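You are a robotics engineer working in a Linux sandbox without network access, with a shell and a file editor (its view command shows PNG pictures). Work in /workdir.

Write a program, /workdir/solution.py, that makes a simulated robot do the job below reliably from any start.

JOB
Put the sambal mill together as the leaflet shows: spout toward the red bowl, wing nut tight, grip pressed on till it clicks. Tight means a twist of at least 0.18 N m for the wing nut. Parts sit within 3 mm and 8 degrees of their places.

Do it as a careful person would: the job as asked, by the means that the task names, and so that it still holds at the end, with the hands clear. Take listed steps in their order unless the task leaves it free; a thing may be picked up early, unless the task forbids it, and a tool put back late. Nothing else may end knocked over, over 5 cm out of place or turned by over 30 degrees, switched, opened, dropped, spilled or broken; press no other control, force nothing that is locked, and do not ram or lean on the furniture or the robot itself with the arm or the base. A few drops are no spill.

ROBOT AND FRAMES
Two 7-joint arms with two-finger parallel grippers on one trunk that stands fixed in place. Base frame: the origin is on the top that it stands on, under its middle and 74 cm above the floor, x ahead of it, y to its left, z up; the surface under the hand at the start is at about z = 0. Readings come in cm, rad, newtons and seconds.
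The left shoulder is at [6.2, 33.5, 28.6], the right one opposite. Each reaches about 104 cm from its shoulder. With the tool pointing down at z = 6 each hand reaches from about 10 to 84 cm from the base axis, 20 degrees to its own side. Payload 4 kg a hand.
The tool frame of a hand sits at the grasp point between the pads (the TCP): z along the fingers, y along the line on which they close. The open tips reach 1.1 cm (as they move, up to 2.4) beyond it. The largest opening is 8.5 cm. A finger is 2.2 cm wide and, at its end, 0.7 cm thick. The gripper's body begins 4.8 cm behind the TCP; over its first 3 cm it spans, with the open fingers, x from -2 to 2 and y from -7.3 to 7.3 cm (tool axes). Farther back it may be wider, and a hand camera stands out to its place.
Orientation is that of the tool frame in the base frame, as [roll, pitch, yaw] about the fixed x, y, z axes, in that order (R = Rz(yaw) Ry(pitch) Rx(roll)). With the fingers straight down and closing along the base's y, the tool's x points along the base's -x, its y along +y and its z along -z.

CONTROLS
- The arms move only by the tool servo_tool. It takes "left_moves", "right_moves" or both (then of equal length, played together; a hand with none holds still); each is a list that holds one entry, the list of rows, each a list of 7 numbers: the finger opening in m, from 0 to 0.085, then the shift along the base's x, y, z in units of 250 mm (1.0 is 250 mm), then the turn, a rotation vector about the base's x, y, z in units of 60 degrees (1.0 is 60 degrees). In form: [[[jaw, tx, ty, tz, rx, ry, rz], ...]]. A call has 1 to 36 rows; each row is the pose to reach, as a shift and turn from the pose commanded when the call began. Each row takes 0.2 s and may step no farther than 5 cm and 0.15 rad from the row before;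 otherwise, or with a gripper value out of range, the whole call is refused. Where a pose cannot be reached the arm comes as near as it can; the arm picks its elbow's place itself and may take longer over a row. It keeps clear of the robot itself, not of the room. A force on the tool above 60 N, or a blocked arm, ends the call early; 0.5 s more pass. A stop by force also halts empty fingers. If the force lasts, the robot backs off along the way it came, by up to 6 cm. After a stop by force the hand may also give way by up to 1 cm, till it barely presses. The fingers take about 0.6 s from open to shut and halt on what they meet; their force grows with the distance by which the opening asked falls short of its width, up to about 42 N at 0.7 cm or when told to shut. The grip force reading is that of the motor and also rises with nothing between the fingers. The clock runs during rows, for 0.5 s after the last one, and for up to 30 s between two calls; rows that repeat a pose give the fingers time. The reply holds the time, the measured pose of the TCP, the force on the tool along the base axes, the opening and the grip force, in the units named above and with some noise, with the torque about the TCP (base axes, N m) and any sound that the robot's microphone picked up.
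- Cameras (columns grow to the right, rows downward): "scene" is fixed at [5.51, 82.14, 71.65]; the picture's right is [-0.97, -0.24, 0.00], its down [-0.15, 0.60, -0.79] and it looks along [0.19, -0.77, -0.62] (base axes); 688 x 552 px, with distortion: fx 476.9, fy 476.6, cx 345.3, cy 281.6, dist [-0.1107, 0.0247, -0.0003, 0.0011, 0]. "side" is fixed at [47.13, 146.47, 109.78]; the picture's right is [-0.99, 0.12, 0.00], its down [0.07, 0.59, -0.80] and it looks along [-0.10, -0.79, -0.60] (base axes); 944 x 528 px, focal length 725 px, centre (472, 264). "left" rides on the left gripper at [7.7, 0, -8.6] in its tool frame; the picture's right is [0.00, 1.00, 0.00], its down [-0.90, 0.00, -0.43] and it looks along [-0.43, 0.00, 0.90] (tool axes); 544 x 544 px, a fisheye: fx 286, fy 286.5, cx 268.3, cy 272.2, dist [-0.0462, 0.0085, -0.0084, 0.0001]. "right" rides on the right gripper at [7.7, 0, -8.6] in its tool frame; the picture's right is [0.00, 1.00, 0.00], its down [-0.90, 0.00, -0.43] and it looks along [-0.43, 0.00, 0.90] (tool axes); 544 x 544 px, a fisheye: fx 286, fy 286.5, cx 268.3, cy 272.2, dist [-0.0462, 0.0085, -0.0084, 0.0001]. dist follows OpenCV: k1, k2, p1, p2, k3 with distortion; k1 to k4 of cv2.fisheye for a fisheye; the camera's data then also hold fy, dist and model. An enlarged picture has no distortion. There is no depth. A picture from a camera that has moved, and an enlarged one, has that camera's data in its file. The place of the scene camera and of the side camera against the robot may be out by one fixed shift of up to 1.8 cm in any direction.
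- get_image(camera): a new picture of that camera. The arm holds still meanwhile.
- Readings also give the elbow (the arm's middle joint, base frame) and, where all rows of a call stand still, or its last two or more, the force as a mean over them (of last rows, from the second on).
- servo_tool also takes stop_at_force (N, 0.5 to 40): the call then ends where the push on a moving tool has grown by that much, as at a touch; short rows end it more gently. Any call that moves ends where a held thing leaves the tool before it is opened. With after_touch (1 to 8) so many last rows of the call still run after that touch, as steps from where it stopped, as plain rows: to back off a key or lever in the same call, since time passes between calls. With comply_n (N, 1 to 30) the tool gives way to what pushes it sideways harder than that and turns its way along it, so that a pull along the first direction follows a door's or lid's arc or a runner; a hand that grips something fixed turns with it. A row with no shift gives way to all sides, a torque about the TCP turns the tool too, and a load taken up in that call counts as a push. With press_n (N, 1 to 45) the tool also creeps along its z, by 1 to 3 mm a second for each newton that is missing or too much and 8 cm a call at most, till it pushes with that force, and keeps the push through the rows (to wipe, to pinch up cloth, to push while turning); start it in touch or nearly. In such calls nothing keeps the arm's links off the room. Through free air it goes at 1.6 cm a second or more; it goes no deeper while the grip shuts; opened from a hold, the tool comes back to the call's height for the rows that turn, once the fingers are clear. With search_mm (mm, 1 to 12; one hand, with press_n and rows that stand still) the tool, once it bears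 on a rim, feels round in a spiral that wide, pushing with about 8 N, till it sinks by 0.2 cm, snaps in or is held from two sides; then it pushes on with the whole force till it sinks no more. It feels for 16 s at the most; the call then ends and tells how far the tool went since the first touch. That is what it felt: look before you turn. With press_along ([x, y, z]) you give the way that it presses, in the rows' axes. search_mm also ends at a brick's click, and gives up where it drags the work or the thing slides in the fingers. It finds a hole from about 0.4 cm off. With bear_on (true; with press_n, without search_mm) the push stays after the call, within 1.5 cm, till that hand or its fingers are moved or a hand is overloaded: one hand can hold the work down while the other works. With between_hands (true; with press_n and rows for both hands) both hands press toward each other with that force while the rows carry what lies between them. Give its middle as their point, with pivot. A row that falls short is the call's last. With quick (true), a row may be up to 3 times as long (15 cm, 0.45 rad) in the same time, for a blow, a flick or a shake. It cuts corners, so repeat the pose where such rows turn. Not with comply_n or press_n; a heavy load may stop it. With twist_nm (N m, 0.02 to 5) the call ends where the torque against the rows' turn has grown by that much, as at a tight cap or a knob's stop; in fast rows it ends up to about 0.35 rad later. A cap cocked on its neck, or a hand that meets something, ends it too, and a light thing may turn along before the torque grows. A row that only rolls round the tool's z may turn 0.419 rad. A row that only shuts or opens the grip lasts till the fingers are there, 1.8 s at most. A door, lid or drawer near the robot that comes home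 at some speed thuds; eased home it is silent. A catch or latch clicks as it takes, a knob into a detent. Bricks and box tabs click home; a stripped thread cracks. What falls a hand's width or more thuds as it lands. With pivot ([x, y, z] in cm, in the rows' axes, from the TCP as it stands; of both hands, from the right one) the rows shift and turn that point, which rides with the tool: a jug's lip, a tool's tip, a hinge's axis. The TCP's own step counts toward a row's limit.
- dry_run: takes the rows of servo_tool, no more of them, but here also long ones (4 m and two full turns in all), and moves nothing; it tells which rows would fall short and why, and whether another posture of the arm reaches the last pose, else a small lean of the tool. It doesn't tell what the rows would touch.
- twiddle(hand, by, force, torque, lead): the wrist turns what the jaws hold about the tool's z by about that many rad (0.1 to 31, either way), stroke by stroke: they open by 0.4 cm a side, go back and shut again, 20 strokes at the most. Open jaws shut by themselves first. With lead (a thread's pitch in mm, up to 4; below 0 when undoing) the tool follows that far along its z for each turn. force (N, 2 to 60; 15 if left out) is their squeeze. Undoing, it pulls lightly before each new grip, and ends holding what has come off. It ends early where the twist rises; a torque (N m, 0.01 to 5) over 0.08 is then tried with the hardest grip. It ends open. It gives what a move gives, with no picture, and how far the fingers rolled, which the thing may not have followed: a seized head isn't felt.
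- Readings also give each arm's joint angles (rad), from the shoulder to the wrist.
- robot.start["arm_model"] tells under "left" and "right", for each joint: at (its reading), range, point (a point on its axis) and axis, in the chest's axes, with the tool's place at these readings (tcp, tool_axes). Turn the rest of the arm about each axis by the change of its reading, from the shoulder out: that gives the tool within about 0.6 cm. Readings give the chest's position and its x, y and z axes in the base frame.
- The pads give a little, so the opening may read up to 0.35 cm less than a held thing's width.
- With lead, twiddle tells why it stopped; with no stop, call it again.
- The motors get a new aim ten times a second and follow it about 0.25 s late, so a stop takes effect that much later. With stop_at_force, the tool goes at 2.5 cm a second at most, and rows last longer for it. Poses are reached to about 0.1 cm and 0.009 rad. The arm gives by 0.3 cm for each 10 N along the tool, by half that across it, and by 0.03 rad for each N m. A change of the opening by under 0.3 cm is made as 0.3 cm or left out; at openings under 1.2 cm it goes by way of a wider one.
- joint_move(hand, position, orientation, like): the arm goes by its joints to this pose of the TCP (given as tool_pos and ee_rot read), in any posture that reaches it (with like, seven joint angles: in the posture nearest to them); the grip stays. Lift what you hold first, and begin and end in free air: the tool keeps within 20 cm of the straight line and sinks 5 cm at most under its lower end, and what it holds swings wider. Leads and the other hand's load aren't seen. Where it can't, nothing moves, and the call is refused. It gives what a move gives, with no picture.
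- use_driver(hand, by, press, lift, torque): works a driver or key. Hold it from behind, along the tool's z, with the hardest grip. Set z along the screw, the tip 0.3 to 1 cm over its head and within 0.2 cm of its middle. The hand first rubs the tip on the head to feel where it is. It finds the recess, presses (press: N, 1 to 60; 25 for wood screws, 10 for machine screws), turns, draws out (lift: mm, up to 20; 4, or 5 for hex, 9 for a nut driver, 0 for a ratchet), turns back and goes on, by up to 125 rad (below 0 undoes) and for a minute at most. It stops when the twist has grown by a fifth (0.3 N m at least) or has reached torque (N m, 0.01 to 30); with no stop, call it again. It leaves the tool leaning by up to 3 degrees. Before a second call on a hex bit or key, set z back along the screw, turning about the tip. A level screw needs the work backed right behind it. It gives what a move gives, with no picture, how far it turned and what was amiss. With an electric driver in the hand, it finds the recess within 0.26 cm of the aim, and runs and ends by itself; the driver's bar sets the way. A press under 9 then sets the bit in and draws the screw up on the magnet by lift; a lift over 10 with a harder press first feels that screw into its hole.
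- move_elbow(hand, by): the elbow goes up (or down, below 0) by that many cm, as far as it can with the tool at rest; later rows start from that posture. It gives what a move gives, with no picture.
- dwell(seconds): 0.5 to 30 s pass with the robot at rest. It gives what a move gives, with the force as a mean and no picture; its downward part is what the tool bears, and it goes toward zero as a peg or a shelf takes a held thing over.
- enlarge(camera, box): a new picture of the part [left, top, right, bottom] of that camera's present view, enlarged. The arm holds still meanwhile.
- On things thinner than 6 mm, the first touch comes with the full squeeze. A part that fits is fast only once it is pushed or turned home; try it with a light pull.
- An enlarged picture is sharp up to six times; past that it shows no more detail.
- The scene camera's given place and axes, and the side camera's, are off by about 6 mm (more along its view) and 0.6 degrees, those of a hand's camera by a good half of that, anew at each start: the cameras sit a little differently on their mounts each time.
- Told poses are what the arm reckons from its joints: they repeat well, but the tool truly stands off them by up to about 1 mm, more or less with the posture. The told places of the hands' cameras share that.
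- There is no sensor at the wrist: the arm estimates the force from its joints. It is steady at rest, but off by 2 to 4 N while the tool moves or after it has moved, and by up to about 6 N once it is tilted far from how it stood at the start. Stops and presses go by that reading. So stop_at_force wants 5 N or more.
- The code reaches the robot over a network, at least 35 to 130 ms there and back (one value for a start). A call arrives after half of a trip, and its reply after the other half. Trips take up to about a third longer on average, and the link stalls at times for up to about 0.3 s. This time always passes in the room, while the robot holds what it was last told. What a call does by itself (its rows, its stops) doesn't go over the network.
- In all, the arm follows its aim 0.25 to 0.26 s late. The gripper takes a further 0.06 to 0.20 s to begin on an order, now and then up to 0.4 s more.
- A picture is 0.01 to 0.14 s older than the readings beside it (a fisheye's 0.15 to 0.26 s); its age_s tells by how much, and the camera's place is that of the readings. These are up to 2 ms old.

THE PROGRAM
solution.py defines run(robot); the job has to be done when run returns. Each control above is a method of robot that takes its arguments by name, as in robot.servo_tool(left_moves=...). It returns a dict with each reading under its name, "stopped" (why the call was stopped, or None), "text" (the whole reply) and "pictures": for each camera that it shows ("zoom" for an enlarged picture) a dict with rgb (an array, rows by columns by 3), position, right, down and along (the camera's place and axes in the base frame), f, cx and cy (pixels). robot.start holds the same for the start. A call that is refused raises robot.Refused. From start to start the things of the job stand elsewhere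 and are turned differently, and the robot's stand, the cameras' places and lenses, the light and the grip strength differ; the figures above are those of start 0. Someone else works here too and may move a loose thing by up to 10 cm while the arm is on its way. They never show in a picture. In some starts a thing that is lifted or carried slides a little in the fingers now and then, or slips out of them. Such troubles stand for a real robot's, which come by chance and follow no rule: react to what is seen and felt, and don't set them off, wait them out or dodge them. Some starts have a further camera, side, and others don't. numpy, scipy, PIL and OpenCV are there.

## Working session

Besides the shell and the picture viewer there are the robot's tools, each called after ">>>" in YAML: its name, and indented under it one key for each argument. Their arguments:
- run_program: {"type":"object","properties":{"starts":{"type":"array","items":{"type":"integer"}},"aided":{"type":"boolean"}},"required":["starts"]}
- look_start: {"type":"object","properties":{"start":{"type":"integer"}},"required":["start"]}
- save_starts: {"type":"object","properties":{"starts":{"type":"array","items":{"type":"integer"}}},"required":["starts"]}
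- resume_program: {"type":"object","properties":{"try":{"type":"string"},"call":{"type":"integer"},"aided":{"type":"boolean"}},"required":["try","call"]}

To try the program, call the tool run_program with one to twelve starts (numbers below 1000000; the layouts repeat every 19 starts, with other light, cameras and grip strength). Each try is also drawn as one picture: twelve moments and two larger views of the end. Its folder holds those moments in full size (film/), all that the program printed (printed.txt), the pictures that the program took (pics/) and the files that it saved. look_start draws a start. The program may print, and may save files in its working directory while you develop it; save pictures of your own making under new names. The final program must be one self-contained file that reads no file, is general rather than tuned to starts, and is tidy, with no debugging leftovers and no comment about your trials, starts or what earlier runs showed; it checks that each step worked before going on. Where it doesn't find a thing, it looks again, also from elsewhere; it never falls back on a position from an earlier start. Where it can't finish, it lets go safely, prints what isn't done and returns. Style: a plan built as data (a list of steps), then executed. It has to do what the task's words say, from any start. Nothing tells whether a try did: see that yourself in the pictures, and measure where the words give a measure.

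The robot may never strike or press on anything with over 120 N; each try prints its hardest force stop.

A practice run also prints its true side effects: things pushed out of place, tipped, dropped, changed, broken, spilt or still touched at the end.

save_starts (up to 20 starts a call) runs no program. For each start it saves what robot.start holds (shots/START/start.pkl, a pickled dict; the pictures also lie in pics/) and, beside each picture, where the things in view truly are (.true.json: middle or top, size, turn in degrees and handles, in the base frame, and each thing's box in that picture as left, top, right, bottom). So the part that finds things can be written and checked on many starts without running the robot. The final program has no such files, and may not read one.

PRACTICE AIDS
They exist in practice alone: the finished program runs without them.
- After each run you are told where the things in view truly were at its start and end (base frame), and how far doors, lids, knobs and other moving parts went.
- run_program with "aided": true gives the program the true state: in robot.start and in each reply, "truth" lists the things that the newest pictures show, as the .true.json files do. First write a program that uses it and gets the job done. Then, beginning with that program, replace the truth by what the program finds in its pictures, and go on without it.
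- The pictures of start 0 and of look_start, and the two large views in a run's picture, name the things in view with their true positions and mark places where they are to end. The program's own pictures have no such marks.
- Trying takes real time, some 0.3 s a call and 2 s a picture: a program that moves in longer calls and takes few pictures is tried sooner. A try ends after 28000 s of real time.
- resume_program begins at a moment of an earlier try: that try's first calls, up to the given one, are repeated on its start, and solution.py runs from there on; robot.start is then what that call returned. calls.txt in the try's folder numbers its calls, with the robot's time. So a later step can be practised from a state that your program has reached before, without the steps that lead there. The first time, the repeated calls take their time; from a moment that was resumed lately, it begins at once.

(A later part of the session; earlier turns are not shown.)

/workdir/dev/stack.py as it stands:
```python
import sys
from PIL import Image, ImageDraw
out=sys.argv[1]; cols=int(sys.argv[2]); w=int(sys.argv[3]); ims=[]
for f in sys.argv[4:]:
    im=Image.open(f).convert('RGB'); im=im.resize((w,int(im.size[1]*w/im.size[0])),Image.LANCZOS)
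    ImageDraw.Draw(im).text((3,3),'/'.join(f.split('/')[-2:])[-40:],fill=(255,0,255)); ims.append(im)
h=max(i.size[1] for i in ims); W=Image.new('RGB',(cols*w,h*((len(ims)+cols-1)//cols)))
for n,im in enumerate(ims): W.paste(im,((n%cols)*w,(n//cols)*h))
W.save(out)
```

```bash
cd /workdir && python dev/stack.py /tmp/a.jpg 1 1200 runs/030_start79/ov141_fitted_burr.jpg runs/030_start79/ov154_inspect_burr.jpg; cat src/40_parts.py
```

```text
# ---------------------------------------------------------------- the mill and its parts
# Each thing's frame lies on its axis, at its underside. The mill's y points at the bowl.

# Colours are ranges of log red/green and of log blue/green, less those of the table; so shadows hardly matter.
GREY, YELLOW, BROWN = ((-0.2, 0.1), (0.04, 0.3)), ((0, 0.6), (-1.5, -0.15)), ((0.16, 1), (-0.5, 0.1))
GREEN, BLUE = ((-2, -0.2), (-1, 0.12)), ((-2, -0.2), (0.2, 2))
RED, PURPLE = ((0.45, 3), (-1, 0.25)), ((0.25, 2), (0.3, 2))
SPECK = ((-0.2, 0.16), (-0.15, 0.3), (0.035, 9))     # no colour, but fine detail


@dataclass(eq=False)
class Thing:
    name: str
    colour: tuple
    shape: Shape
    bulk: list               # drums (x, radius, bottom, top, perhaps a bore) that enclose it
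    period: float = 0.0      # the turn about z after which it is the same; 0 if it is round
    box: tuple = None        # the corners of a box that belongs to its bulk
    falls: tuple = ()        # (pitch, roll) in degrees of the ways that it may lie other than upright
    level: float = 0.7       # the height at which its colour shows best

    def obstacles(self, pose):
        return ([drum(pose @ frame((x, 0, 0)), *size) for x, *size in self.bulk]
                + ([box(pose, *self.box)] if self.box else []))

    def points(self):
        return np.vstack([solid.edges(99 * UP, 1.0)[:, 0] for solid in self.shape.solids + self.shape.plain])

    def foot(self, pose):
        """The point under its middle, level with its lowest point."""
        points = apply(pose, self.points())
        return np.r_[(points.min(axis=0) + points.max(axis=0))[:2] / 2, points[:, 2].min()]

    def resting(self, pitch=0, roll=0):
        """Its pose on the table, tipped by so many degrees, with its middle over the origin."""
        pose = frame(pitch=pitch * DEG, roll=roll * DEG)
        return shifted(pose, -self.foot(pose))

    def balls(self):
        return np.array([(x, 0, (bottom + top) / 2, np.hypot(radius, (top - bottom) / 2))
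                         for x, radius, bottom, top, *_ in self.bulk])

    def outline(self):
        """Points round the thing."""
        corners = grid(*zip(*self.box)) if self.box else []
        return np.array(corners + [(x + radius * np.cos(a), radius * np.sin(a), z) for x, radius, *heights in self.bulk
                                   for z in heights[:2] for a in np.arange(8) * np.pi / 4])

    def turns(self, step=15 * DEG):
        """The turns about z that leave it as it is."""
        return np.arange(0, 2 * np.pi - 1e-6, self.period or step)


@dataclass(eq=False, kw_only=True)
class Part(Thing):
    holds: list
    spare_holds: list = ()   # good only for moving it to a better place
    pinches: list = ()       # (point, closing direction, width) by which to take it when it has fallen over


@dataclass
class Hold:
    tool: np.ndarray         # in the part's frame
    width: float
    cost: float


def holds(at, width, yaws, lean=0, back=0.0, aside=0.0, cost=0.0):
    """Holds that touch the point at with the pads' point back from the tips and aside from the middle."""
    return [Hold(pointing_down(at, yaw * DEG, lean * DEG) @ frame((-aside, 0, back - fingertip(width))), width, cost)
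            for yaw in yaws]


def leaning(at, width, yaws, leans=(18, -18, 32, -32, -46, -58), cost=0.3):
    """Holds that lean either way, with the lower corner of the fingertips just beside the point at."""
    return [hold for lean in leans for yaw in yaws
            for hold in holds(apply(frame(at, yaw * DEG), (0.25 / np.tan(lean * DEG), 0, 0)), width, [yaw], lean,
                              aside=1.1 * np.sign(lean), cost=cost + abs(lean) / 50)]


def level_holds(part, place):
    """Holds that close level on a fallen part, above the table and clear of the rest of it."""
    found = []
    for at, across, width in part.pinches:
        (x, y, z), across = apply(place, at), place[:3, :3] @ across
        if abs(across[2]) < 0.35:
            where = ((x, y, max(z - 0.8, 0.15)), width * np.hypot(*across[:2]),
                     bearing(across) / DEG + np.array([90, 270]))
            found += holds(*where, cost=0.5) + leaning(*where, np.outer((18, 32, 46, 58, 68), (1, -1)).flat)

    def clear(hold):
        fingers = carry(hold.tool, hand_balls(hold.width))
        return all(np.all(obstacle(fingers[:, :3]) > fingers[:, 3] - 0.4) for obstacle in part.obstacles(place))

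    return [Hold(inverse(place) @ hold.tool, hold.width, hold.cost) for hold in found if clear(hold)]


def on_wall(some, at, slope, yaws):
    """Holds moved from the origin to a sloping wall at the point at, and to other places round the part's axis."""
    return [Hold(frame(yaw=yaw * DEG) @ frame(at, roll=-slope * DEG) @ hold.tool, hold.width, hold.cost)
            for hold in some for yaw in yaws]


def by_faces(radius, thickness, yaws, leans=()):
    """Holds that close along the axis of a part that lies on its side, with the fingertips so far from that axis."""
    some = holds(ORIGIN, thickness, [0, 180], cost=0.5) + leaning(ORIGIN, thickness, [0, 180], leans)
    return on_wall(some, (0, radius, thickness / 2), 90, yaws)


ORIGIN = (0, 0, 0)
ALL_ROUND = range(0, 360, 15)
ACROSS = np.array([0.0, 1.0, 0.0])
DIAMETERS = [frame(yaw=yaw)[:3, 1] for yaw in AROUND[:12:3]]
SIXTH = 60 * DEG
SPINDLE_TOP = 20.85
CRANK_PIN = np.array([10.0, 0, 0])
HEX_TURN = frame(yaw=np.pi / 2)

MILL = Thing(
    "mill base", GREEN,
    Shape([block((-5.9, -6.37, 0), (5.9, 6.37, 0.9)), tube(0, 3.4, 4.9, 5.5),
           Turned([(0, 5.5), (0.955, 5.5), (0.955, 7.9), (0.83, 8.1), (0, 8.1)], 6, HEX_TURN),
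           Turned([(0, 8.1), (0.4, 8.1), (0.4, 20.62), (0.24, SPINDLE_TOP), (0, SPINDLE_TOP)], soft=(2,))]
          + [tube(0, 0.48, 0.9, 1.36, sides=6, at=frame(at, np.pi / 2)) for at in grid((-4.7, 4.7), (-5.32, 5.32), [0])],
          plain=[Turned([(0, 0.9), (3.3, 0.9), (1.9, 2.2), (1.9, 4.9), (0, 4.9)])]),
    [(0, 3.4, 0, 5.5), (0, 1.1, 0, 8.1), (0, 0.4, 0, SPINDLE_TOP)], np.pi, ((-5.9, -6.4, 0), (5.9, 6.4, 1.4)))

PAN = Part(
    "spouted pan", GREY,
    Shape([Turned([(0, 0), (5.26, 0), (5.51, 2.38), (5.26, 2.38), (5.0, 0.36), (0, 0.36)], notch=1.5),
           block((5.0, -1.33, 0), (9.2, 1.33, 0.34))]
          + [Slab([(5.2, 0), (9.2, 0), (9.2, 1.0), (5.2, 2.3)], 1.33 * y, 1.6 * y) for y in (-1, 1)],
          holes=[tube(0, 1.0, 0, 0.36, sides=6)], plain=[block((-1.5, -1.5, 0), (5.1, 1.5, 0.36))]),
    [(0, 5.5, 0, 2.4, 4.9), (0, 5.3, 0, 0.4), (7.6, 2.3, 0, 2.0)], 2 * np.pi,
    holds=on_wall(holds(ORIGIN, 0.4, [0, 180]) + leaning(ORIGIN, 0.4, [0, 180], (18, -18), 0),
                  (0, 5.2, 0.6), 6, range(-30, 211, 15))
    + holds((8.4, 0, 0.15), 3.2, [0], 10, aside=1.1, cost=0.8) + holds((8.2, 0, 0.15), 3.2, [0], 25, aside=1.1, cost=1),
    spare_holds=on_wall(leaning(ORIGIN, 0.4, [0, 180], (-32, -46)), (0, 5.2, 0.6), 6, range(-30, 211, 30))
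    + leaning((7.6, 0, 0.15), 3.2, [0, 180]))

LOWER_BURR = Part(
    "lower burr", GREY,
    Shape([Turned([(0, 0), (2.8, 0), (2.8, 3.0), (1.18, 3.0), (1.18, 2.7), (0, 2.7)])],
          holes=[tube(0, 1.0, 0, 2.3, sides=6), tube(0, 0.45, 2.3, 2.7)]),
    [(0, 2.8, 0, 3.0)], falls=[(90, 0), (180, 0)],
    holds=holds((0, 0, 1.9), 5.5, ALL_ROUND, 39, back=1.0) + holds((0, 0, 1.9), 5.5, ALL_ROUND, -39, back=1.0, cost=0.5),
    spare_holds=holds((0, 0, 0.6), 5.5, ALL_ROUND) + leaning((0, 0, 0.6), 5.5, ALL_ROUND[::2])
    + holds((0, 0, 1.9), 5.5, ALL_ROUND, cost=1.0) + by_faces(1.3, 3.0, ALL_ROUND),
    pinches=[((0, 0, 1.5), across, 5.5) for across in DIAMETERS])

SPACER = Part(
    "brass spacer", YELLOW, Shape([tube(0.45, 1.1, 0, 0.6)]), [(0, 1.1, 0, 0.6)], falls=[(90, 0)],
    holds=holds((0, 0, 0.3), 2.15, ALL_ROUND, 39, back=0.5, aside=0.5) + leaning((0, 0, -0.2), 2.15, ALL_ROUND, (39, -39))
    + leaning((0, 0, 0.06), 2.15, ALL_ROUND, (39, -39), 1.0),
    spare_holds=holds((0, 0, 0.12), 2.15, ALL_ROUND) + leaning((0, 0, 0.1), 2.15, ALL_ROUND[::2]),
    pinches=[((0, 0, 0.3), ACROSS, 2.15)])

UPPER_BURR = Part(
    "upper burr", GREY,
    Shape([Turned([(0, 0), (2.8, 0), (2.8, 1.6), (2.255, 1.6), (2.255, 2.4), (1.25, 2.4), (1.25, 7.8), (0, 7.8)]),
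           tube(0, 0.805, 7.8, 9.4, sides=6)], holes=[tube(0, 0.45, 0, 9.4)]),
    [(0, 2.8, 0, 2.4), (0, 1.25, 2.4, 6), (0, 1.25, 6, 9.4)], SIXTH, falls=[(104, 0)],
    holds=holds((0, 0, 5.6), 2.5, ALL_ROUND) + leaning((0, 0, 4.8), 2.5, ALL_ROUND, (32, -32, -50, -70)),
    spare_holds=by_faces(1.5, 2.4, ALL_ROUND), pinches=[((0, 0, 4.6), ACROSS, 2.5), ((0, 0, 0.8), ACROSS, 5.6)])

HOPPER = Part(
    "hopper", GREY,
    Shape([Turned([(2.35, 0), (2.71, 0), (2.71, 2.0), (4.82, 5.3), (4.82, 5.8), (4.51, 5.8), (4.51, 5.3), (2.35, 2.1)])]),
    [(0, 2.75, 0, 2.3), (0, 3.3, 2.3, 3.1), (0, 3.9, 3.1, 4.0), (0, 4.82, 4.0, 5.8)], falls=[(68, 0), (180, 0)], level=4.5,
    holds=on_wall(holds(ORIGIN, 0.7, [0, 180]), (0, 3.6, 3.8), 30, ALL_ROUND),
    pinches=[((0, 0, 1.0), across, 5.4) for across in DIAMETERS])

CRANK = Part(
    "crank", GREEN,
    Shape([tube(0, 1.54, 0, 1.6), block((1.0, -0.7, 0), (9.5, 0.7, 1.0)), tube(0, 1.18, 0, 1.0, at=frame(CRANK_PIN)),
           Turned([(0, 1.0), (0.4, 1.0), (0.4, 2.82), (0.29, 3.0), (0, 3.0)], at=frame(CRANK_PIN), soft=(2,))],
          holes=[tube(0, 0.842, 0, 1.6, sides=6)]),
    [(0, 1.55, 0, 1.6), *[(x, 0.95, 0, 1.0) for x in np.arange(2, 9, 1.3)], (10, 1.2, 0, 1.0), (10, 0.4, 0, 3.0)],
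    2 * np.pi, falls=[(0, 90), (0, -90)],
    holds=holds((3.1, 0, 0.15), 1.6, [0, 180]) + leaning((3.4, 0, 0.15), 1.6, [0, 180], (18, -18, 32, -32)),
    spare_holds=leaning((4.8, 0, 0.15), 1.6, [0, 180]) + leaning((0, 0, 0.15), 2.9, [-30, 30, 150, 210], cost=1.0)
    + leaning((10, 0, 1.15), 0.8, ALL_ROUND[::2], cost=1.5),
    pinches=[((x, 0, 0.5), UP, 1.0) for x in (3.2, 4.8, 7.2)])

WASHER = Part(
    "nylon washer", SPECK, Shape([tube(0.45, 1.46, 0, 0.9)]), [(0, 1.46, 0, 0.9)], falls=[(90, 0)],
    holds=holds((0, 0, 0.15), 2.9, ALL_ROUND), spare_holds=leaning((0, 0, 0.15), 2.9, ALL_ROUND[::2]),
    pinches=[((0, 0, 0.45), ACROSS, 2.9)])

WING = [(0.8, 0.17), (1.6, 0.4), (2.02, 1.77), (1.85, 2.08), (1.18, 2.08), (0.78, 1.4)]
NUT = Part(
    "wing nut", SPECK,
    Shape([tube(0.43, 0.9, 0, 1.4)] + [Slab(WING, -0.17, 0.17, frame(yaw=yaw)) for yaw in (0, np.pi)]),
    [(0, 0.9, 0, 1.4), (-1.4, 0.65, 0, 2.1), (1.4, 0.65, 0, 2.1)], np.pi, falls=[(18, 90), (-18, 90)],
    holds=holds((0, 0, 0.3), 1.8, [0, 180]),
    spare_holds=leaning((0, 0, 0.15), 1.8, [0, 180, -20, 20, 160, 200]) + leaning((0, 0, 0.6), 4.0, [90, 270], cost=0.8)
    + by_faces(0.45, 1.4, [0, 180], (18, -18, 32, -32)))

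GRIP = Part(
    "crank grip", BROWN,
    Shape([Turned([(0, 0), (1.18, 0), (1.19, 2.0), (1.5, 4.54), (1.26, 5.55), (1.0, 5.8), (0, 5.8)], soft=(2, 3, 4, 5))]),
    [(0, 1.2, 0, 2.8), (0, 1.5, 2.8, 5.8)], falls=[(86, 0)],
    holds=holds((0, 0, 2.9), 3.0, ALL_ROUND) + leaning((0, 0, 3.2), 3.0, ALL_ROUND, (18, -18, 32, -32)),
    spare_holds=leaning((0, 0, 3.2), 3.0, ALL_ROUND, (-46, -58, -70)),
    pinches=[((0, 0, 4.0), ACROSS, 3.0), ((0, 0, 1.2), ACROSS, 2.4), ((0, 0, 2.9), UP, 5.8)])

PARTS = [PAN, LOWER_BURR, SPACER, UPPER_BURR, HOPPER, CRANK, WASHER, NUT, GRIP]

BOWL = Thing(
    "red bowl", RED,
    Shape([Turned([(0, 0), (2.6, 0), (4.0, 1.8), (4.55, 4.1), (4.2, 4.1), (3.7, 1.9), (2.4, 0.4), (0, 0.4)], soft=(2, 5, 6))]),
    [(0, 3.5, 0, 1), (0, 4.2, 1, 2), (0, 4.6, 2, 4.1)], level=2.5)

PEGS = [(-2.8, 0, 1.6), (2.8, 0, 1.6)]      # where the spacer and the washer wait on the board
PEG_BOARD = Thing("peg board", BLUE, Shape([block((-5.5, -2.5, 0), (5.5, 2.5, 0.7))]),
                  [(x, 0.7, 0, z) for x, _, z in PEGS], np.pi, ((-5.5, -2.5, 0), (5.5, 2.5, 0.7)))

TUB = Shape([block((-9.8, -6.8, 7.7), (9.8, 6.8, 8))], plain=[block((-9.5, -6.5, 0), (9.5, 6.5, 7))])
TUBS = [Thing(name, colour, TUB, [], np.pi, ((-10.3, -7.3, 0), (10.3, 7.3, 8)), level=8.0)
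        for name, colour in (("chilli tub", RED), ("shallot tub", PURPLE))]

LEAFLET = Thing("leaflet", GREY, Shape([Slab([(0, 0.1), (14.9, 26.4), (14.95, 26.4)], -21, 21)]), [], 2 * np.pi,
                ((6, -21.5, 0), (26, 21.5, 11)))
```

View /tmp/a.jpg

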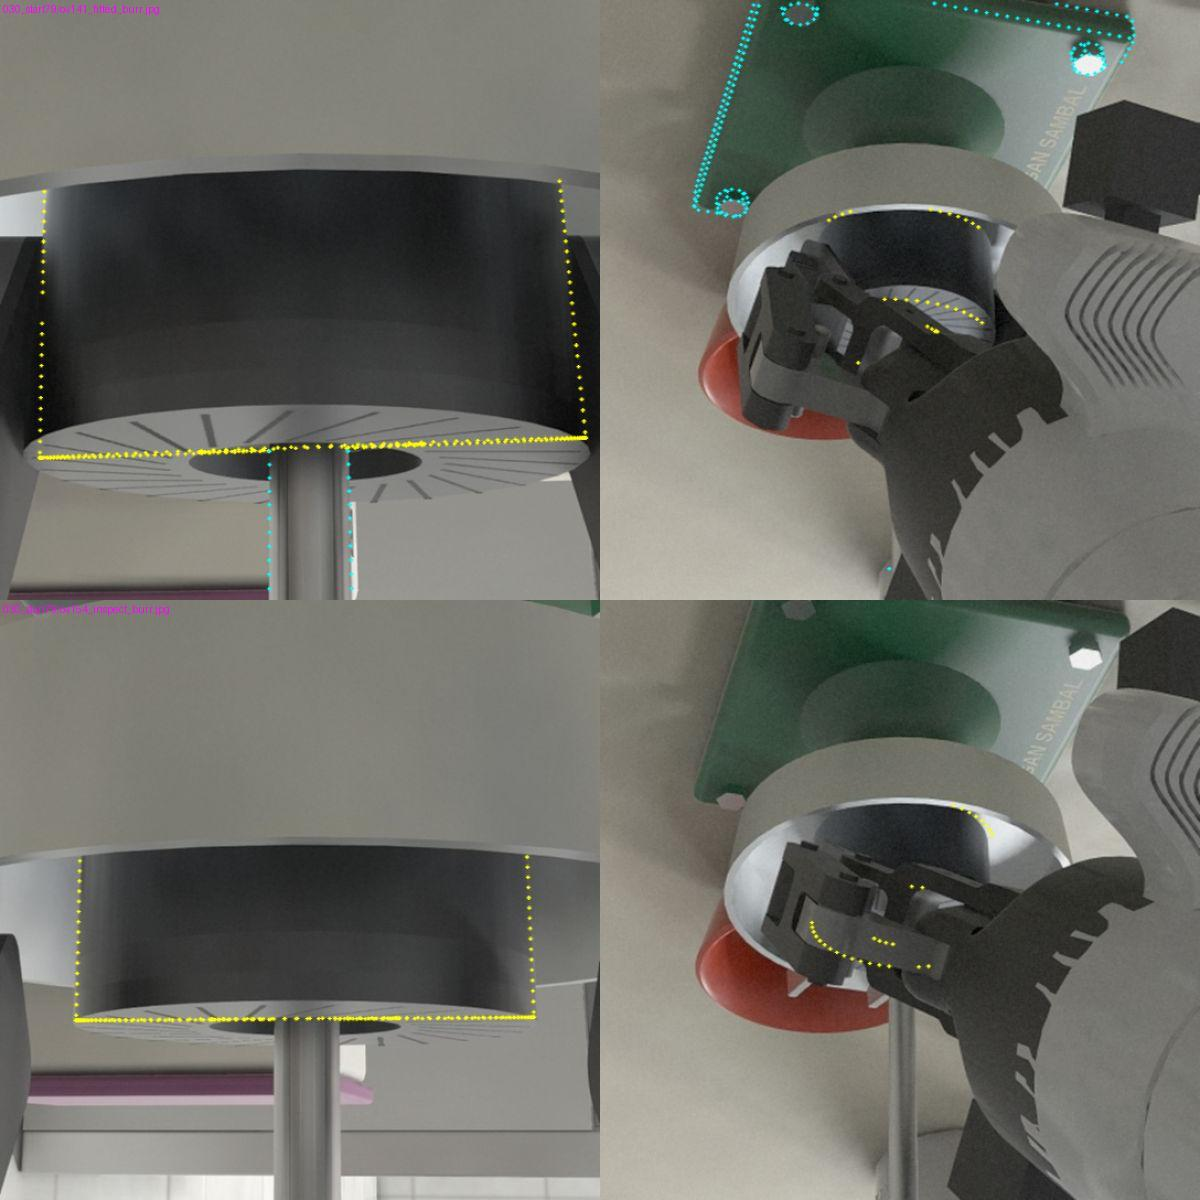

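```bash
cd /workdir && cat runs/030_start75/printed.txt; awk '/== crank on/,/== nylon/' runs/030_start75/log.txt | cut -c1-170 | sed -n 1,100p
```

```text
crank on the upper burr's hexagon: the crank does not go down to its seat
crank on the upper burr's hexagon: the crank has slid too far in the fingers
The wing nut bears a twist of 0.31 N m.
[563] heard: snap
The mill is assembled.
== crank on the upper burr's hexagon rss 261 cpu 148
[238 557s] r joint  [ 38.   -32.95  42.6 ]  F [ 0.1  1.5 -1.3] Mz 0.0 w 8.48 
[239 558s] l servo  [35.89 29.28 23.91]  F [-1.9 -0.8 -0.7] Mz 0.13 w 3.07 
[240 562s] l joint  [44.04  6.78 26.23]  F [-2.   1.  -1.5] Mz -0.01 w 3.07 
[241 564s] l joint  [15.77 -2.53 11.32]  F [ 0.4  0.2 -0.8] Mz 0.15 w 3.07 
    fit sight crank [-0.03 -0.13  0.07] [ 0.  0. -0.] sup 0.86
[244 568s] l servo {'stop_at_force': 9.0} [16.02 -1.61  8.01]  F [-1.6 -0.3  0. ] Mz 0.03 w 3.07 
    fit sight crank [ 0.   -0.02  0.1 ] [0. 0. 0.] sup 0.82
[246 570s] l servo {'stop_at_force': 9.0} [16.2  -0.7   5.16]  F [-1.3 -0.1  1. ] Mz 0.04 w 3.07 
    fit sight crank [-0.02  0.03  0.08] [ 0.   0.  -0.1] sup 0.81
[248 572s] l servo {'stop_at_force': 9.0} [16.3   0.08  2.81]  F [-1.3 -0.5 -1.3] Mz 0.12 w 3.07 
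    fit sight crank [-0.04 -0.    0.07] [0. 0. 0.] sup 0.82
[250 574s] l servo  [16.34  0.14  2.81]  F [-1.2  0.2  0.2] Mz 0.22 w 1.61 
[251 575s] l servo  [16.38  0.06  4.85] z=2.04 F [-0.1 -0.6 -3.1] Mz -0.01 w 1.61 
[252 576s] l servo  [16.35  0.11 11.81] z=9.00 F [-1.1 -0.2 -2.6] Mz -0.02 w 1.61 
[253 578s] l joint  [16.49  0.07 18.76] z=15.96 F [-1.3  1.  -3.2] Mz 0.13 w 1.61 
[254 580s] l joint  [28.96 19.35 26.68] z=23.86 F [-1.2 -0.6 -1.4] Mz 0.04 w 1.61 
[255 581s] r servo  [ 38.   -32.96  42.55]  F [ 0.2  1.1 -1.3] Mz 0.0 w 8.48 
[256 585s] r joint  [15.52 -9.94 42.99]  F [-0.6  0.6  0.5] Mz 0.14 w 8.48 
[257 588s] r joint  [ 3.99 16.4  28.41]  F [-0.2  0.6  0. ] Mz -0.07 w 8.48 
    fit follow_base upper burr [ 0.14  0.01 -0.02] [ 0.   0.  -2.5] sup 0.80 [ 0.09 -0.01  0.01] [-0.01  0.02 -0.02]
    fit fitted crank [0.01 0.15 0.03] [-0.  -0.1 -0.3] sup 0.82 [0.07 0.07 0.05] [ 0.08  0.01 -0.03]
    fit fitted crank [0.01 0.14 0.03] [-0.  -0.1 -0.3] sup 0.81 [0.07 0.07 0.05] [ 0.08  0.01 -0.03]
[263 603s] l servo {'stop_at_force': 12.0} [28.82 19.1  24.41] z=21.64 F [-1.4 -1.  -2.6] Mz 0.16 w 1.61 
    fit fitted crank [-0.06 -0.01 -0.04] [ 0.   0.3 -0.1] sup 0.82 [0.11 0.01 0.13] [ 0.07 -0.03  0.01]
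[266 606s] l servo {'stop_at_force': 12.0} [28.8  19.11 24.04] z=21.21 F [-1.1 -1.7 -1.2] Mz 0.02 w 1.61 
[267 610s] l servo {'stop_at_force': 7.0} [28.91 19.15 21.4 ] z=18.55 F [-1.3 -1.6 -1.4] Mz -0.05 w 1.61 stopped in row 17 (left hand): the force on the tool changed by a
[268 617s] l servo {'press_n': 7.0, 'search_mm': 2.5} [28.77 18.88 20.  ] z=17.44 F [-0.3 -1.2  0.6] Mz 0.08 w 1.61 stopped in row 2 (left hand): it sank and bears again,
      clock: 616.6
[269 618s] l servo {'stop_at_force': 7.0} [28.78 18.86 19.99] z=17.43 F [-0.4 -0.1  1. ] Mz 0.12 w 1.61 stopped in row 4 (left hand): the force on the tool changed by as 
[270 635s] l servo {'press_n': 7.0, 'search_mm': 2.5} [28.92 18.81 19.89] z=17.42 F [ 3.7 -0.2  5.1] Mz -0.08 w 1.61 
      clock: 635.0
    fit fitted crank [ 0.18 -0.07  0.31] [ 1.8 -4.8 -1. ] sup 0.35 [ 0.03 -0.01  0.05] [0.08 0.07 0.07]
    fit fitted crank [ 0.03  0.03 -0.06] [ 0.2 -1.9 -0.4] sup 0.41 [ 0.03 -0.02  0.01] [-0.   -0.11  0.02]
    fit fitted crank [ 0.04  0.16 -0.02] [-1.1 -0.1  0.3] sup 0.44 [ 0.03  0.06 -0.01] [0.08 0.08 0.1 ]
    fit fitted crank [ 0.09  0.14 -0.2 ] [-2.1  0.4 -0.1] sup 0.75 [0.02 0.06 0.1 ] [0.07 0.04 0.  ]
[273 649s] l servo  [28.75 18.8  20.42] z=18.62 F [-0.4  0.9 -2.5] Mz -0.04 w 1.61 
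    fit follow_base upper burr [ 0.02  0.06 -0.08] [ 0.   0.  -1.3] sup 0.80 [-0.13  0.05 -0.08] [ 0.03 -0.13 -0.07]
[276 656s] l servo {'stop_at_force': 12.0} [28.8  19.49 21.68] z=18.86 F [-1.2 -0.5 -1.5] Mz 0.04 w 1.61 
    fit fitted crank [ 0.1  -0.01 -0.06] [-0.2 -0.9  0.3] sup 0.76 [-0.09  0.03  0.07] [0.08 0.07 0.12]
[279 658s] l servo {'stop_at_force': 12.0} [28.73 19.48 21.39] z=18.54 F [-2.1 -1.2  1. ] Mz -0.06 w 1.61 
[280 660s] l servo {'stop_at_force': 7.0} [28.73 19.44 20.47] z=17.64 F [-2.1  0.   1.1] Mz 0.08 w 1.61 stopped in row 7 (left hand): the force on the tool changed by as 
[281 665s] l servo {'press_n': 7.0, 'search_mm': 2.5} [28.92 19.48 19.78] z=16.96 F [-1.1 -0.5  0. ] Mz 0.2 w 1.61 stopped in row 2 (left hand): it sank and bears again, 
      clock: 665.2
[282 666s] l servo {'stop_at_force': 7.0} [28.93 19.48 19.77] z=16.96 F [-1.8  0.1  4.9] Mz 0.25 w 1.61 
    fit fitted crank [-0.22  0.11 -0.07] [1.9 4.2 0.6] sup 0.36 [0.02 0.02 0.01] [-0.03 -0.29 -0.23]
    fit fitted crank [-0.07  0.02  0.16] [ 1.  -2.4 -0.4] sup 0.50 [0.02 0.02 0.04] [-0.02  0.01  0.03]
    fit fitted crank [-0.13  0.   -0.16] [-1.6 -0.4  0.1] sup 0.41 [ 0.02 -0.02  0.08] [-0.02  0.06 -0.06]
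    fit fitted crank [-0.11 -0.05  0.01] [ 0.2 -0.5 -0. ] sup 0.78 [0.02 0.03 0.05] [0.04 0.04 0.05]
[285 679s] l servo  [28.92 19.48 20.34] z=18.81 F [-2.4  0.6 -4.1] Mz 0.04 w 1.61 
    fit follow_base upper burr [-0.04  0.02  0.08] [0.  0.  0.1] sup 0.78 [ 0.02 -0.07  0.01] [0.02 0.03 0.04]
[288 684s] l servo {'stop_at_force': 12.0} [28.91 20.1  21.72] z=19.11 F [-2.3 -0.1 -1.2] Mz 0.28 w 1.61 
    fit fitted crank [-0.04  0.14 -0.14] [-0.1  0.7  0.1] sup 0.80 [0.06 0.12 0.2 ] [ 0.21 -0.09  0.07]
[291 687s] l servo {'stop_at_force': 12.0} [28.89 20.01 21.4 ] z=18.67 F [-1.7  0.2 -0.2] Mz 0.15 w 1.61 
[292 688s] l servo {'stop_at_force': 7.0} [28.94 19.99 21.1 ] z=18.38 F [-2.5  0.3 -0.3] Mz 0.2 w 1.61 stopped in row 4 (left hand): the force on the tool changed by as m
[293 693s] l servo {'press_n': 7.0, 'search_mm': 2.5} [29.04 19.85 20.49] z=17.84 F [-1.8 -0.4 -0.4] Mz 0.12 w 1.61 stopped in row 2 (left hand): it sank and bears again,
      clock: 692.9
[294 694s] l servo {'stop_at_force': 7.0} [29.05 19.84 20.44] z=17.81 F [-1.6  0.1 -0.3] Mz 0.19 w 1.61 stopped in row 4 (left hand): the force on the tool changed by as 
[295 701s] l servo {'press_n': 7.0, 'search_mm': 2.5} [29.04 20.01 19.7 ] z=17.17 F [-0.7  0.5 -0.5] Mz -0.06 w 1.61 stopped in row 2 (left hand): it sank and bears again
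      clock: 700.8
[296 702s] l servo {'stop_at_force': 7.0} [29.08 20.01 19.69] z=17.16 F [-1.4  0.1 -0.5] Mz 0.02 w 1.61 stopped in row 3 (left hand): the force on the tool changed by as 
    fit fitted crank [ 0.08  0.22 -0.03] [ 0.1 -2.4 -0.3] sup 0.39 [ 0.01 -0.01  0.04] [ 0.04 -0.07 -0.25]
    fit fitted crank [-0.   -0.02  0.27] [ 2.2 -0.4 -0.2] sup 0.46 [ 0.01 -0.03  0.02] [0.11 0.06 0.08]
    fit fitted crank [-0.02  0.2  -0.48] [-4.5  0.4  0. ] sup 0.74 [ 0.01 -0.    0.04] [ 0.07  0.01 -0.01]
    fit fitted crank [-0.    0.04  0.12] [ 1.5  0.4 -0.1] sup 0.74 [0.01 0.   0.04] [ 0.07  0.01 -0.01]
[299 712s] l servo  [29.04 20.03 20.5 ] z=19.05 F [-1.5  0.  -2.6] Mz 0.17 w 1.61 
    fit follow_base upper burr [-0.08 -0.04  0.06] [0.  0.  1.6] sup 0.83 [0.03 0.04 0.04] [-0.04  0.04  0.06]
[302 717s] l servo {'stop_at_force': 12.0} [28.94 20.54 21.32] z=19.03 F [-1.8  0.2 -1.6] Mz 0.19 w 1.61 
    fit fitted crank [0.07 0.07 0.  ] [-0.   0.1 -0. ] sup 0.75 [-0.05  0.03  0.04] [0.1  0.02 0.02]
[305 720s] l servo {'stop_at_force': 12.0} [28.85 20.48 20.92] z=18.64 F [-0.9 -0.4 -0.4] Mz 0.19 w 1.61 
[306 722s] l servo {'stop_at_force': 7.0} [28.94 20.44 20.56] z=18.29 F [-2.  -1.  -1.7] Mz 0.16 w 1.61 stopped in row 4 (left hand): the force on the tool changed by as 
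[307 726s] l servo {'press_n': 7.0, 'search_mm': 2.5} [28.99 20.43 19.54] z=17.35 F [-2.6 -0.5  1.5] Mz 0.29 w 1.61 stopped in row 2 (left hand): it sank and bears again,
      clock: 726.0
  TROUBLE the crank does not go down to its seat
[308 730s] l servo {'stop_at_force': 20} [28.98 20.5  26.07] z=23.89 F [-1.8  0.4 -2.4] Mz 0.23 w 1.61 
== crank on the upper burr's hexagon rss 261 cpu 217
[309 732s] l joint  [28.9  20.49 26.15] z=23.87 F [-1.  -0.7 -1.6] Mz 0.16 w 1.61 
[310 733s] r servo  [ 4.02 16.38 28.43]  F [-0.2  0.4  0. ] Mz -0.09 w 8.48 
[311 738s] r joint  [21.62 -1.45 44.82]  F [ 0.   0.1 -2.1] Mz -0.07 w 8.48 
[312 742s] r joint  [36.87  6.99 40.39]  F [-0.1 -0.1 -0.4] Mz 0.22 w 8.48 
[313 744s] r joint  [43.02 14.93 25.3 ]  F [ 0.   0.  -0.8] Mz 0.11 w 8.48 
    fit follow_base upper burr [-0.02 -0.02 -0.02] [ 0.   0.  -0.3] sup 0.80 [-0.05  0.04 -0.03] [ 0.04 -0.    0.03]
    fit fitted crank [0.12 0.17 0.14] [ 1.3 -2.4 -0.2] sup 0.41 [-0.02 -0.03  0.12] [ 0.04  0.02 -0.12]
    fit fitted crank [ 0.01 -0.14  0.44] [ 4.  -0.9 -0.1] sup 0.59 [ 0.03 -0.07 -0.11] [0.01 0.13 0.17]
    fit fitted crank [ 0.04  0.06 -0.53] [-5.7 -0.6 -0.1] sup 0.74 [-0.02 -0.04 -0.  ] [ 0.03  0.03 -0.07]
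    fit fitted crank [ 0.03 -0.03  0.07] [ 0.3 -0.6 -0.1] sup 0.73 [-0.02 -0.04  0.  ] [ 0.02  0.03 -0.07]
  TROUBLE the crank has slid too far in the fingers
[319 761s] l servo {'stop_at_force': 20} [28.89 20.49 26.16] z=24.70 F [-0.8 -0.7 -1.7] Mz 0.16 w 1.61 
== crank on the upper burr's hexagon rss 261 cpu 233
[320 766s] r joint  [ 37.95 -33.    42.63]  F [ 1.   0.7 -1.4] Mz -0.03 w 8.48 
[321 768s] l joint  [36.83 16.28 26.15] z=24.69 F [-2.4 -0.1 -2.8] Mz 0.28 w 1.61 
  REFUSED the left arm refused: it found no way there; nothing moved
[322 772s] l joint  [38.16 19.66 32.38] z=32.01 F [-1.4  0.4 -3.3] Mz -0.04 w 1.61 
[323 776s] l joint  [50.44 16.56 25.74] z=25.15 F [-1.2  0.4 -2. ] Mz 0.12 w 1.61 
[324 782s] l joint  [36.67 -5.37  7.82] z=5.85 F [-0.6 -0.1 -0.5] Mz 0.3 w 1.61 
[325 784s] l servo {'stop_at_force': 7.0} [36.65 -5.4   5.37] z=3.40 F [-1.2 -0.8 -0.3] Mz 0.19 w 1.61 
[326 789s] l servo {'stop_at_force': 7.0} [36.64 -5.4   2.61] z=0.64 F [-0.5 -0.1  3.1] Mz 0.14 w 1.61 
  TRUTH moved crank [39.1, -4.0, 2.1] -> [39.1, -4.1, 1.5] 30.0
[327 790s] l servo  [36.63 -5.44  2.59]  F [-0.6 -0.7  3.2] Mz 0.16 w 2.44 
[328 792s] l servo  [32.08 -7.97  9.8 ]  F [ 0.1  0.  -0.6] Mz 0.19 w 2.44 
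```

```bash
cd /workdir && for d in runs/028_* runs/030_*; do echo -n "$(basename $d): "; awk '/== crank on/,/== nylon/' $d/log.txt | grep -E "stop_at_force': 7.0|search_mm|follow_base|TROUBLE" | sed -E "s/.*follow_base upper burr \[[^]]*\] \[ *[-0-9.]+ +[-0-9.]+ +([-0-9.]+) *\].*/fb\1/; s/.*search_mm.* z=([0-9.]+).*/S\1/; s/.*stop_at_force.* z=([0-9.]+).*/L\1/; s/.*TROUBLE.*/T/" | tr '\n' ' ' | cut -c1-170; echo; done
```

```text
028_start1: T T T fb1.4 L17.03 

028_start24: fb-0.6 L18.65 S17.03 L17.03 

028_start28: fb1. L18.83 S17.14 L17.15 

028_start54: L2.56 L0.23 T T fb0.2 L18.67 S16.95 L16.95 

028_start59: fb-0.8 L18.53 S16.92 L16.93 

028_start62: fb4.6 L18.56 S16.98 L16.97 

028_start63: L2.42 L0.04 fb1.3 L18.60 S17.03 L17.02 

028_start64: fb2.9 L18.52 S16.88 L16.86 

028_start65: fb0.3 L18.62 S17.01 L17.01 

028_start66: fb1.7 L18.49 S16.92 L16.91 

030_start67: fb-3.4 L18.65 S17.05 L17.05 

030_start68: fb-2.3 L18.72 S17.90 L17.40 S17.28 fb2.9 L17.26 S17.20 

030_start69: L2.45 L0.01 fb1.7 L17.09 

030_start70: fb-0.8 L18.48 S18.47 fb-1.7 L18.58 S17.02 L17.01 

030_start71: fb1.4 L18.48 S16.93 L16.93 

030_start72: L2.46 L0.02 fb-0.9 L18.57 S16.89 L16.90 

030_start74: fb0.6 L17.08 

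030_start75: fb-2.5 L18.55 S17.44 L17.43 S17.42 fb-1.3 L17.64 S16.96 L16.96 fb0.1 L18.38 S17.84 L17.81 S17.17 L17.16 fb1.6 L18.29 S17.35 T fb-0.3 T L3.40 L0.64 fb-2. L17.05 

030_start76: fb-3.6 L17.01 

030_start79: fb1. L17.04 

030_start80: fb0.9 L18.37 S16.69 L16.69 
```

```bash
cd /workdir && for s in 68 69 71; do echo "--- $s"; cat runs/030_start$s/printed.txt | cut -c1-120; grep -n -B7 -A3 "TROUBLE.*no free way" runs/030_start$s/log.txt | cut -c1-130; done
```

```text
--- 68
upper burr on the spacer: the left arm has no free way
upper burr on the spacer: the left arm has no free way
The wing nut bears a twist of 0.41 N m.
[556] heard: snap
The mill is assembled.
197-  REFUSED the left arm refused: it found no way there; nothing moved
198-[212 527s] l joint  [ 20.41 -19.17  21.97]  F [ 1.3 -0.1 -1.5] Mz -0.07 w 3.99 
199-  REFUSED the left arm refused: it found no way there; nothing moved
200-[213 528s] l joint  [ 20.5  -19.23  21.97]  F [ 2.2  0.1 -1.1] Mz -0.09 w 3.99 
201-  REFUSED the left arm refused: it found no way there; nothing moved
202-[214 530s] l joint  [ 20.64 -19.32  22.  ]  F [1.5 0.8 0.9] Mz -0.06 w 3.99 
203-  REFUSED the left arm refused: it found no way there; nothing moved
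204:  TROUBLE the left arm has no free way
205-== upper burr on the spacer rss 260 cpu 152
206-[215 533s] r joint  [ 35.01 -46.5   42.58]  F [-0.4  0.2  0.1] Mz -0.22 w 8.51 
207-[216 534s] l servo  [ 20.63 -19.31  21.99]  F [1.6 0.7 1. ] Mz -0.05 w 3.99 
--
225-  REFUSED the left arm refused: it found no way there; nothing moved
226-[226 563s] l joint  [ 14.37 -13.21  28.27]  F [ 1.3  1.1 -0.3] Mz 0.04 w 3.99 
227-  REFUSED the left arm refused: it found no way there; nothing moved
228-[227 565s] l joint  [ 14.44 -13.13  28.36]  F [ 1.7  2.2 -0.4] Mz 0.08 w 3.99 
229-  REFUSED the left arm refused: it found no way there; nothing moved
230-[228 567s] l joint  [ 10.8  -18.85  29.8 ]  F [1.7 0.5 0. ] Mz 0.08 w 3.99 
231-  REFUSED the left arm refused: it found no way there; nothing moved
232:  TROUBLE the left arm has no free way
233-== upper burr on the spacer rss 260 cpu 157
234-[229 570s] r joint  [ 35.01 -46.5   42.58]  F [-0.5  0.2 -0.1] Mz -0.22 w 8.51 
235-[230 571s] l servo  [ 10.82 -18.84  29.79]  F [1.5 0.6 0.1] Mz 0.08 w 3.99 
--- 69
wing nut started on the thread: the wing nut is no longer where it was
wing nut started on the thread: the right arm has no free way
wing nut started on the thread: the right arm has no free way
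The wing nut bears a twist of 0.35 N m.
[554] heard: snap
The mill is assembled.
335-  REFUSED the right arm refused: it found no way there; nothing moved
336-[365 800s] r joint  [32.98 43.88 17.45]  F [ 0.1 -1.8  0.7] Mz -0.04 w 3.31 
337-  REFUSED the right arm refused: it found no way there; nothing moved
338-[366 803s] r joint  [44.56 53.42 25.02]  F [-0.7  0.5  2.7] Mz -0.09 w 3.31 
339-  REFUSED the right arm refused: it found no way there; nothing moved
340-[367 806s] r joint  [22.43 38.98 16.58]  F [-0.4  0.5  1. ] Mz 0.12 w 3.31 
341-  REFUSED the right arm refused: it found no way there; nothing moved
342:  TROUBLE the right arm has no free way
343-== wing nut started on the thread rss 263 cpu 198
344-[368 808s] l joint  [35.02 46.56 42.57]  F [-2.2 -0.5 -0.7] Mz 0.25 w 3.28 
345-[369 809s] r servo  [22.45 38.99 16.52]  F [-0.4  0.7  1.2] Mz 0.11 w 3.31 
--
362-  REFUSED the right arm refused: it found no way there; nothing moved
363-[378 831s] r joint  [20.87 36.05 15.3 ]  F [-1.1  1.1 -0.4] Mz 0.17 w 3.31 
364-  REFUSED the right arm refused: it found no way there; nothing moved
365-[379 833s] r joint  [20.98 36.08 22.29]  F [-0.6  0.7  0.5] Mz 0.04 w 3.31 
366-  REFUSED the right arm refused: it found no way there; nothing moved
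367-[380 834s] r joint  [25.7  31.56 19.08]  F [-0.2  1.7  0.9] Mz 0.23 w 3.31 
368-  REFUSED the right arm refused: it found no way there; nothing moved
369:  TROUBLE the right arm has no free way
370-== wing nut started on the thread rss 263 cpu 202
371-[381 839s] r joint  [ 50.18 -15.98  41.75]  F [ 0.7  3.1 -1.4] Mz 0.07 w 3.31 
372-[382 841s] r joint  [ 34.91 -46.56  42.57]  F [ 0.2  2.9 -1.2] Mz 0.22 w 3.31 
--- 71
pan on the boss, spout toward the bowl: the spouted pan is no longer where it was
brass spacer in the lower burr: the left arm has no free way
The wing nut bears a twist of 0.27 N m.
[533] heard: snap
The mill is assembled.
136-[164 443s] r servo  [21.11  6.11 15.69]  F [ 0.8 -0.2  0.3] Mz 0.0 w 6.32 
137-    fit inspect lower burr [-0.04 -0.05  0.04] [ 0.1  0.1 -0. ] sup 0.84
138-  TRUTH {'centre': [15.5, 2.8, 7.4], 'yaw': 106.0, 'tilt': 0, 'foot_top_z': [5.9, 8.9]}
139-STATE 2 166
140-== brass spacer in the lower burr rss 266 cpu 139
141-[167 450s] r joint  [ 29.19 -26.83  42.57]  F [0.2 0.5 1.7] Mz -0.09 w 6.32 
142-[168 451s] l servo  [25.26 38.74 32.15]  F [1.2 1.8 0.4] Mz 0.15 w 3.67 
143:  TROUBLE the left arm has no free way
144-== brass spacer in the lower burr rss 266 cpu 159
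145-[169 474s] l joint  [35.05 46.47 42.61]  F [ 0.8  1.  -0.3] Mz 0.13 w 3.67 
146-[170 475s] r servo  [ 29.22 -26.81  42.55]  F [0.3 0.5 1.5] Mz -0.11 w 3.64 
```

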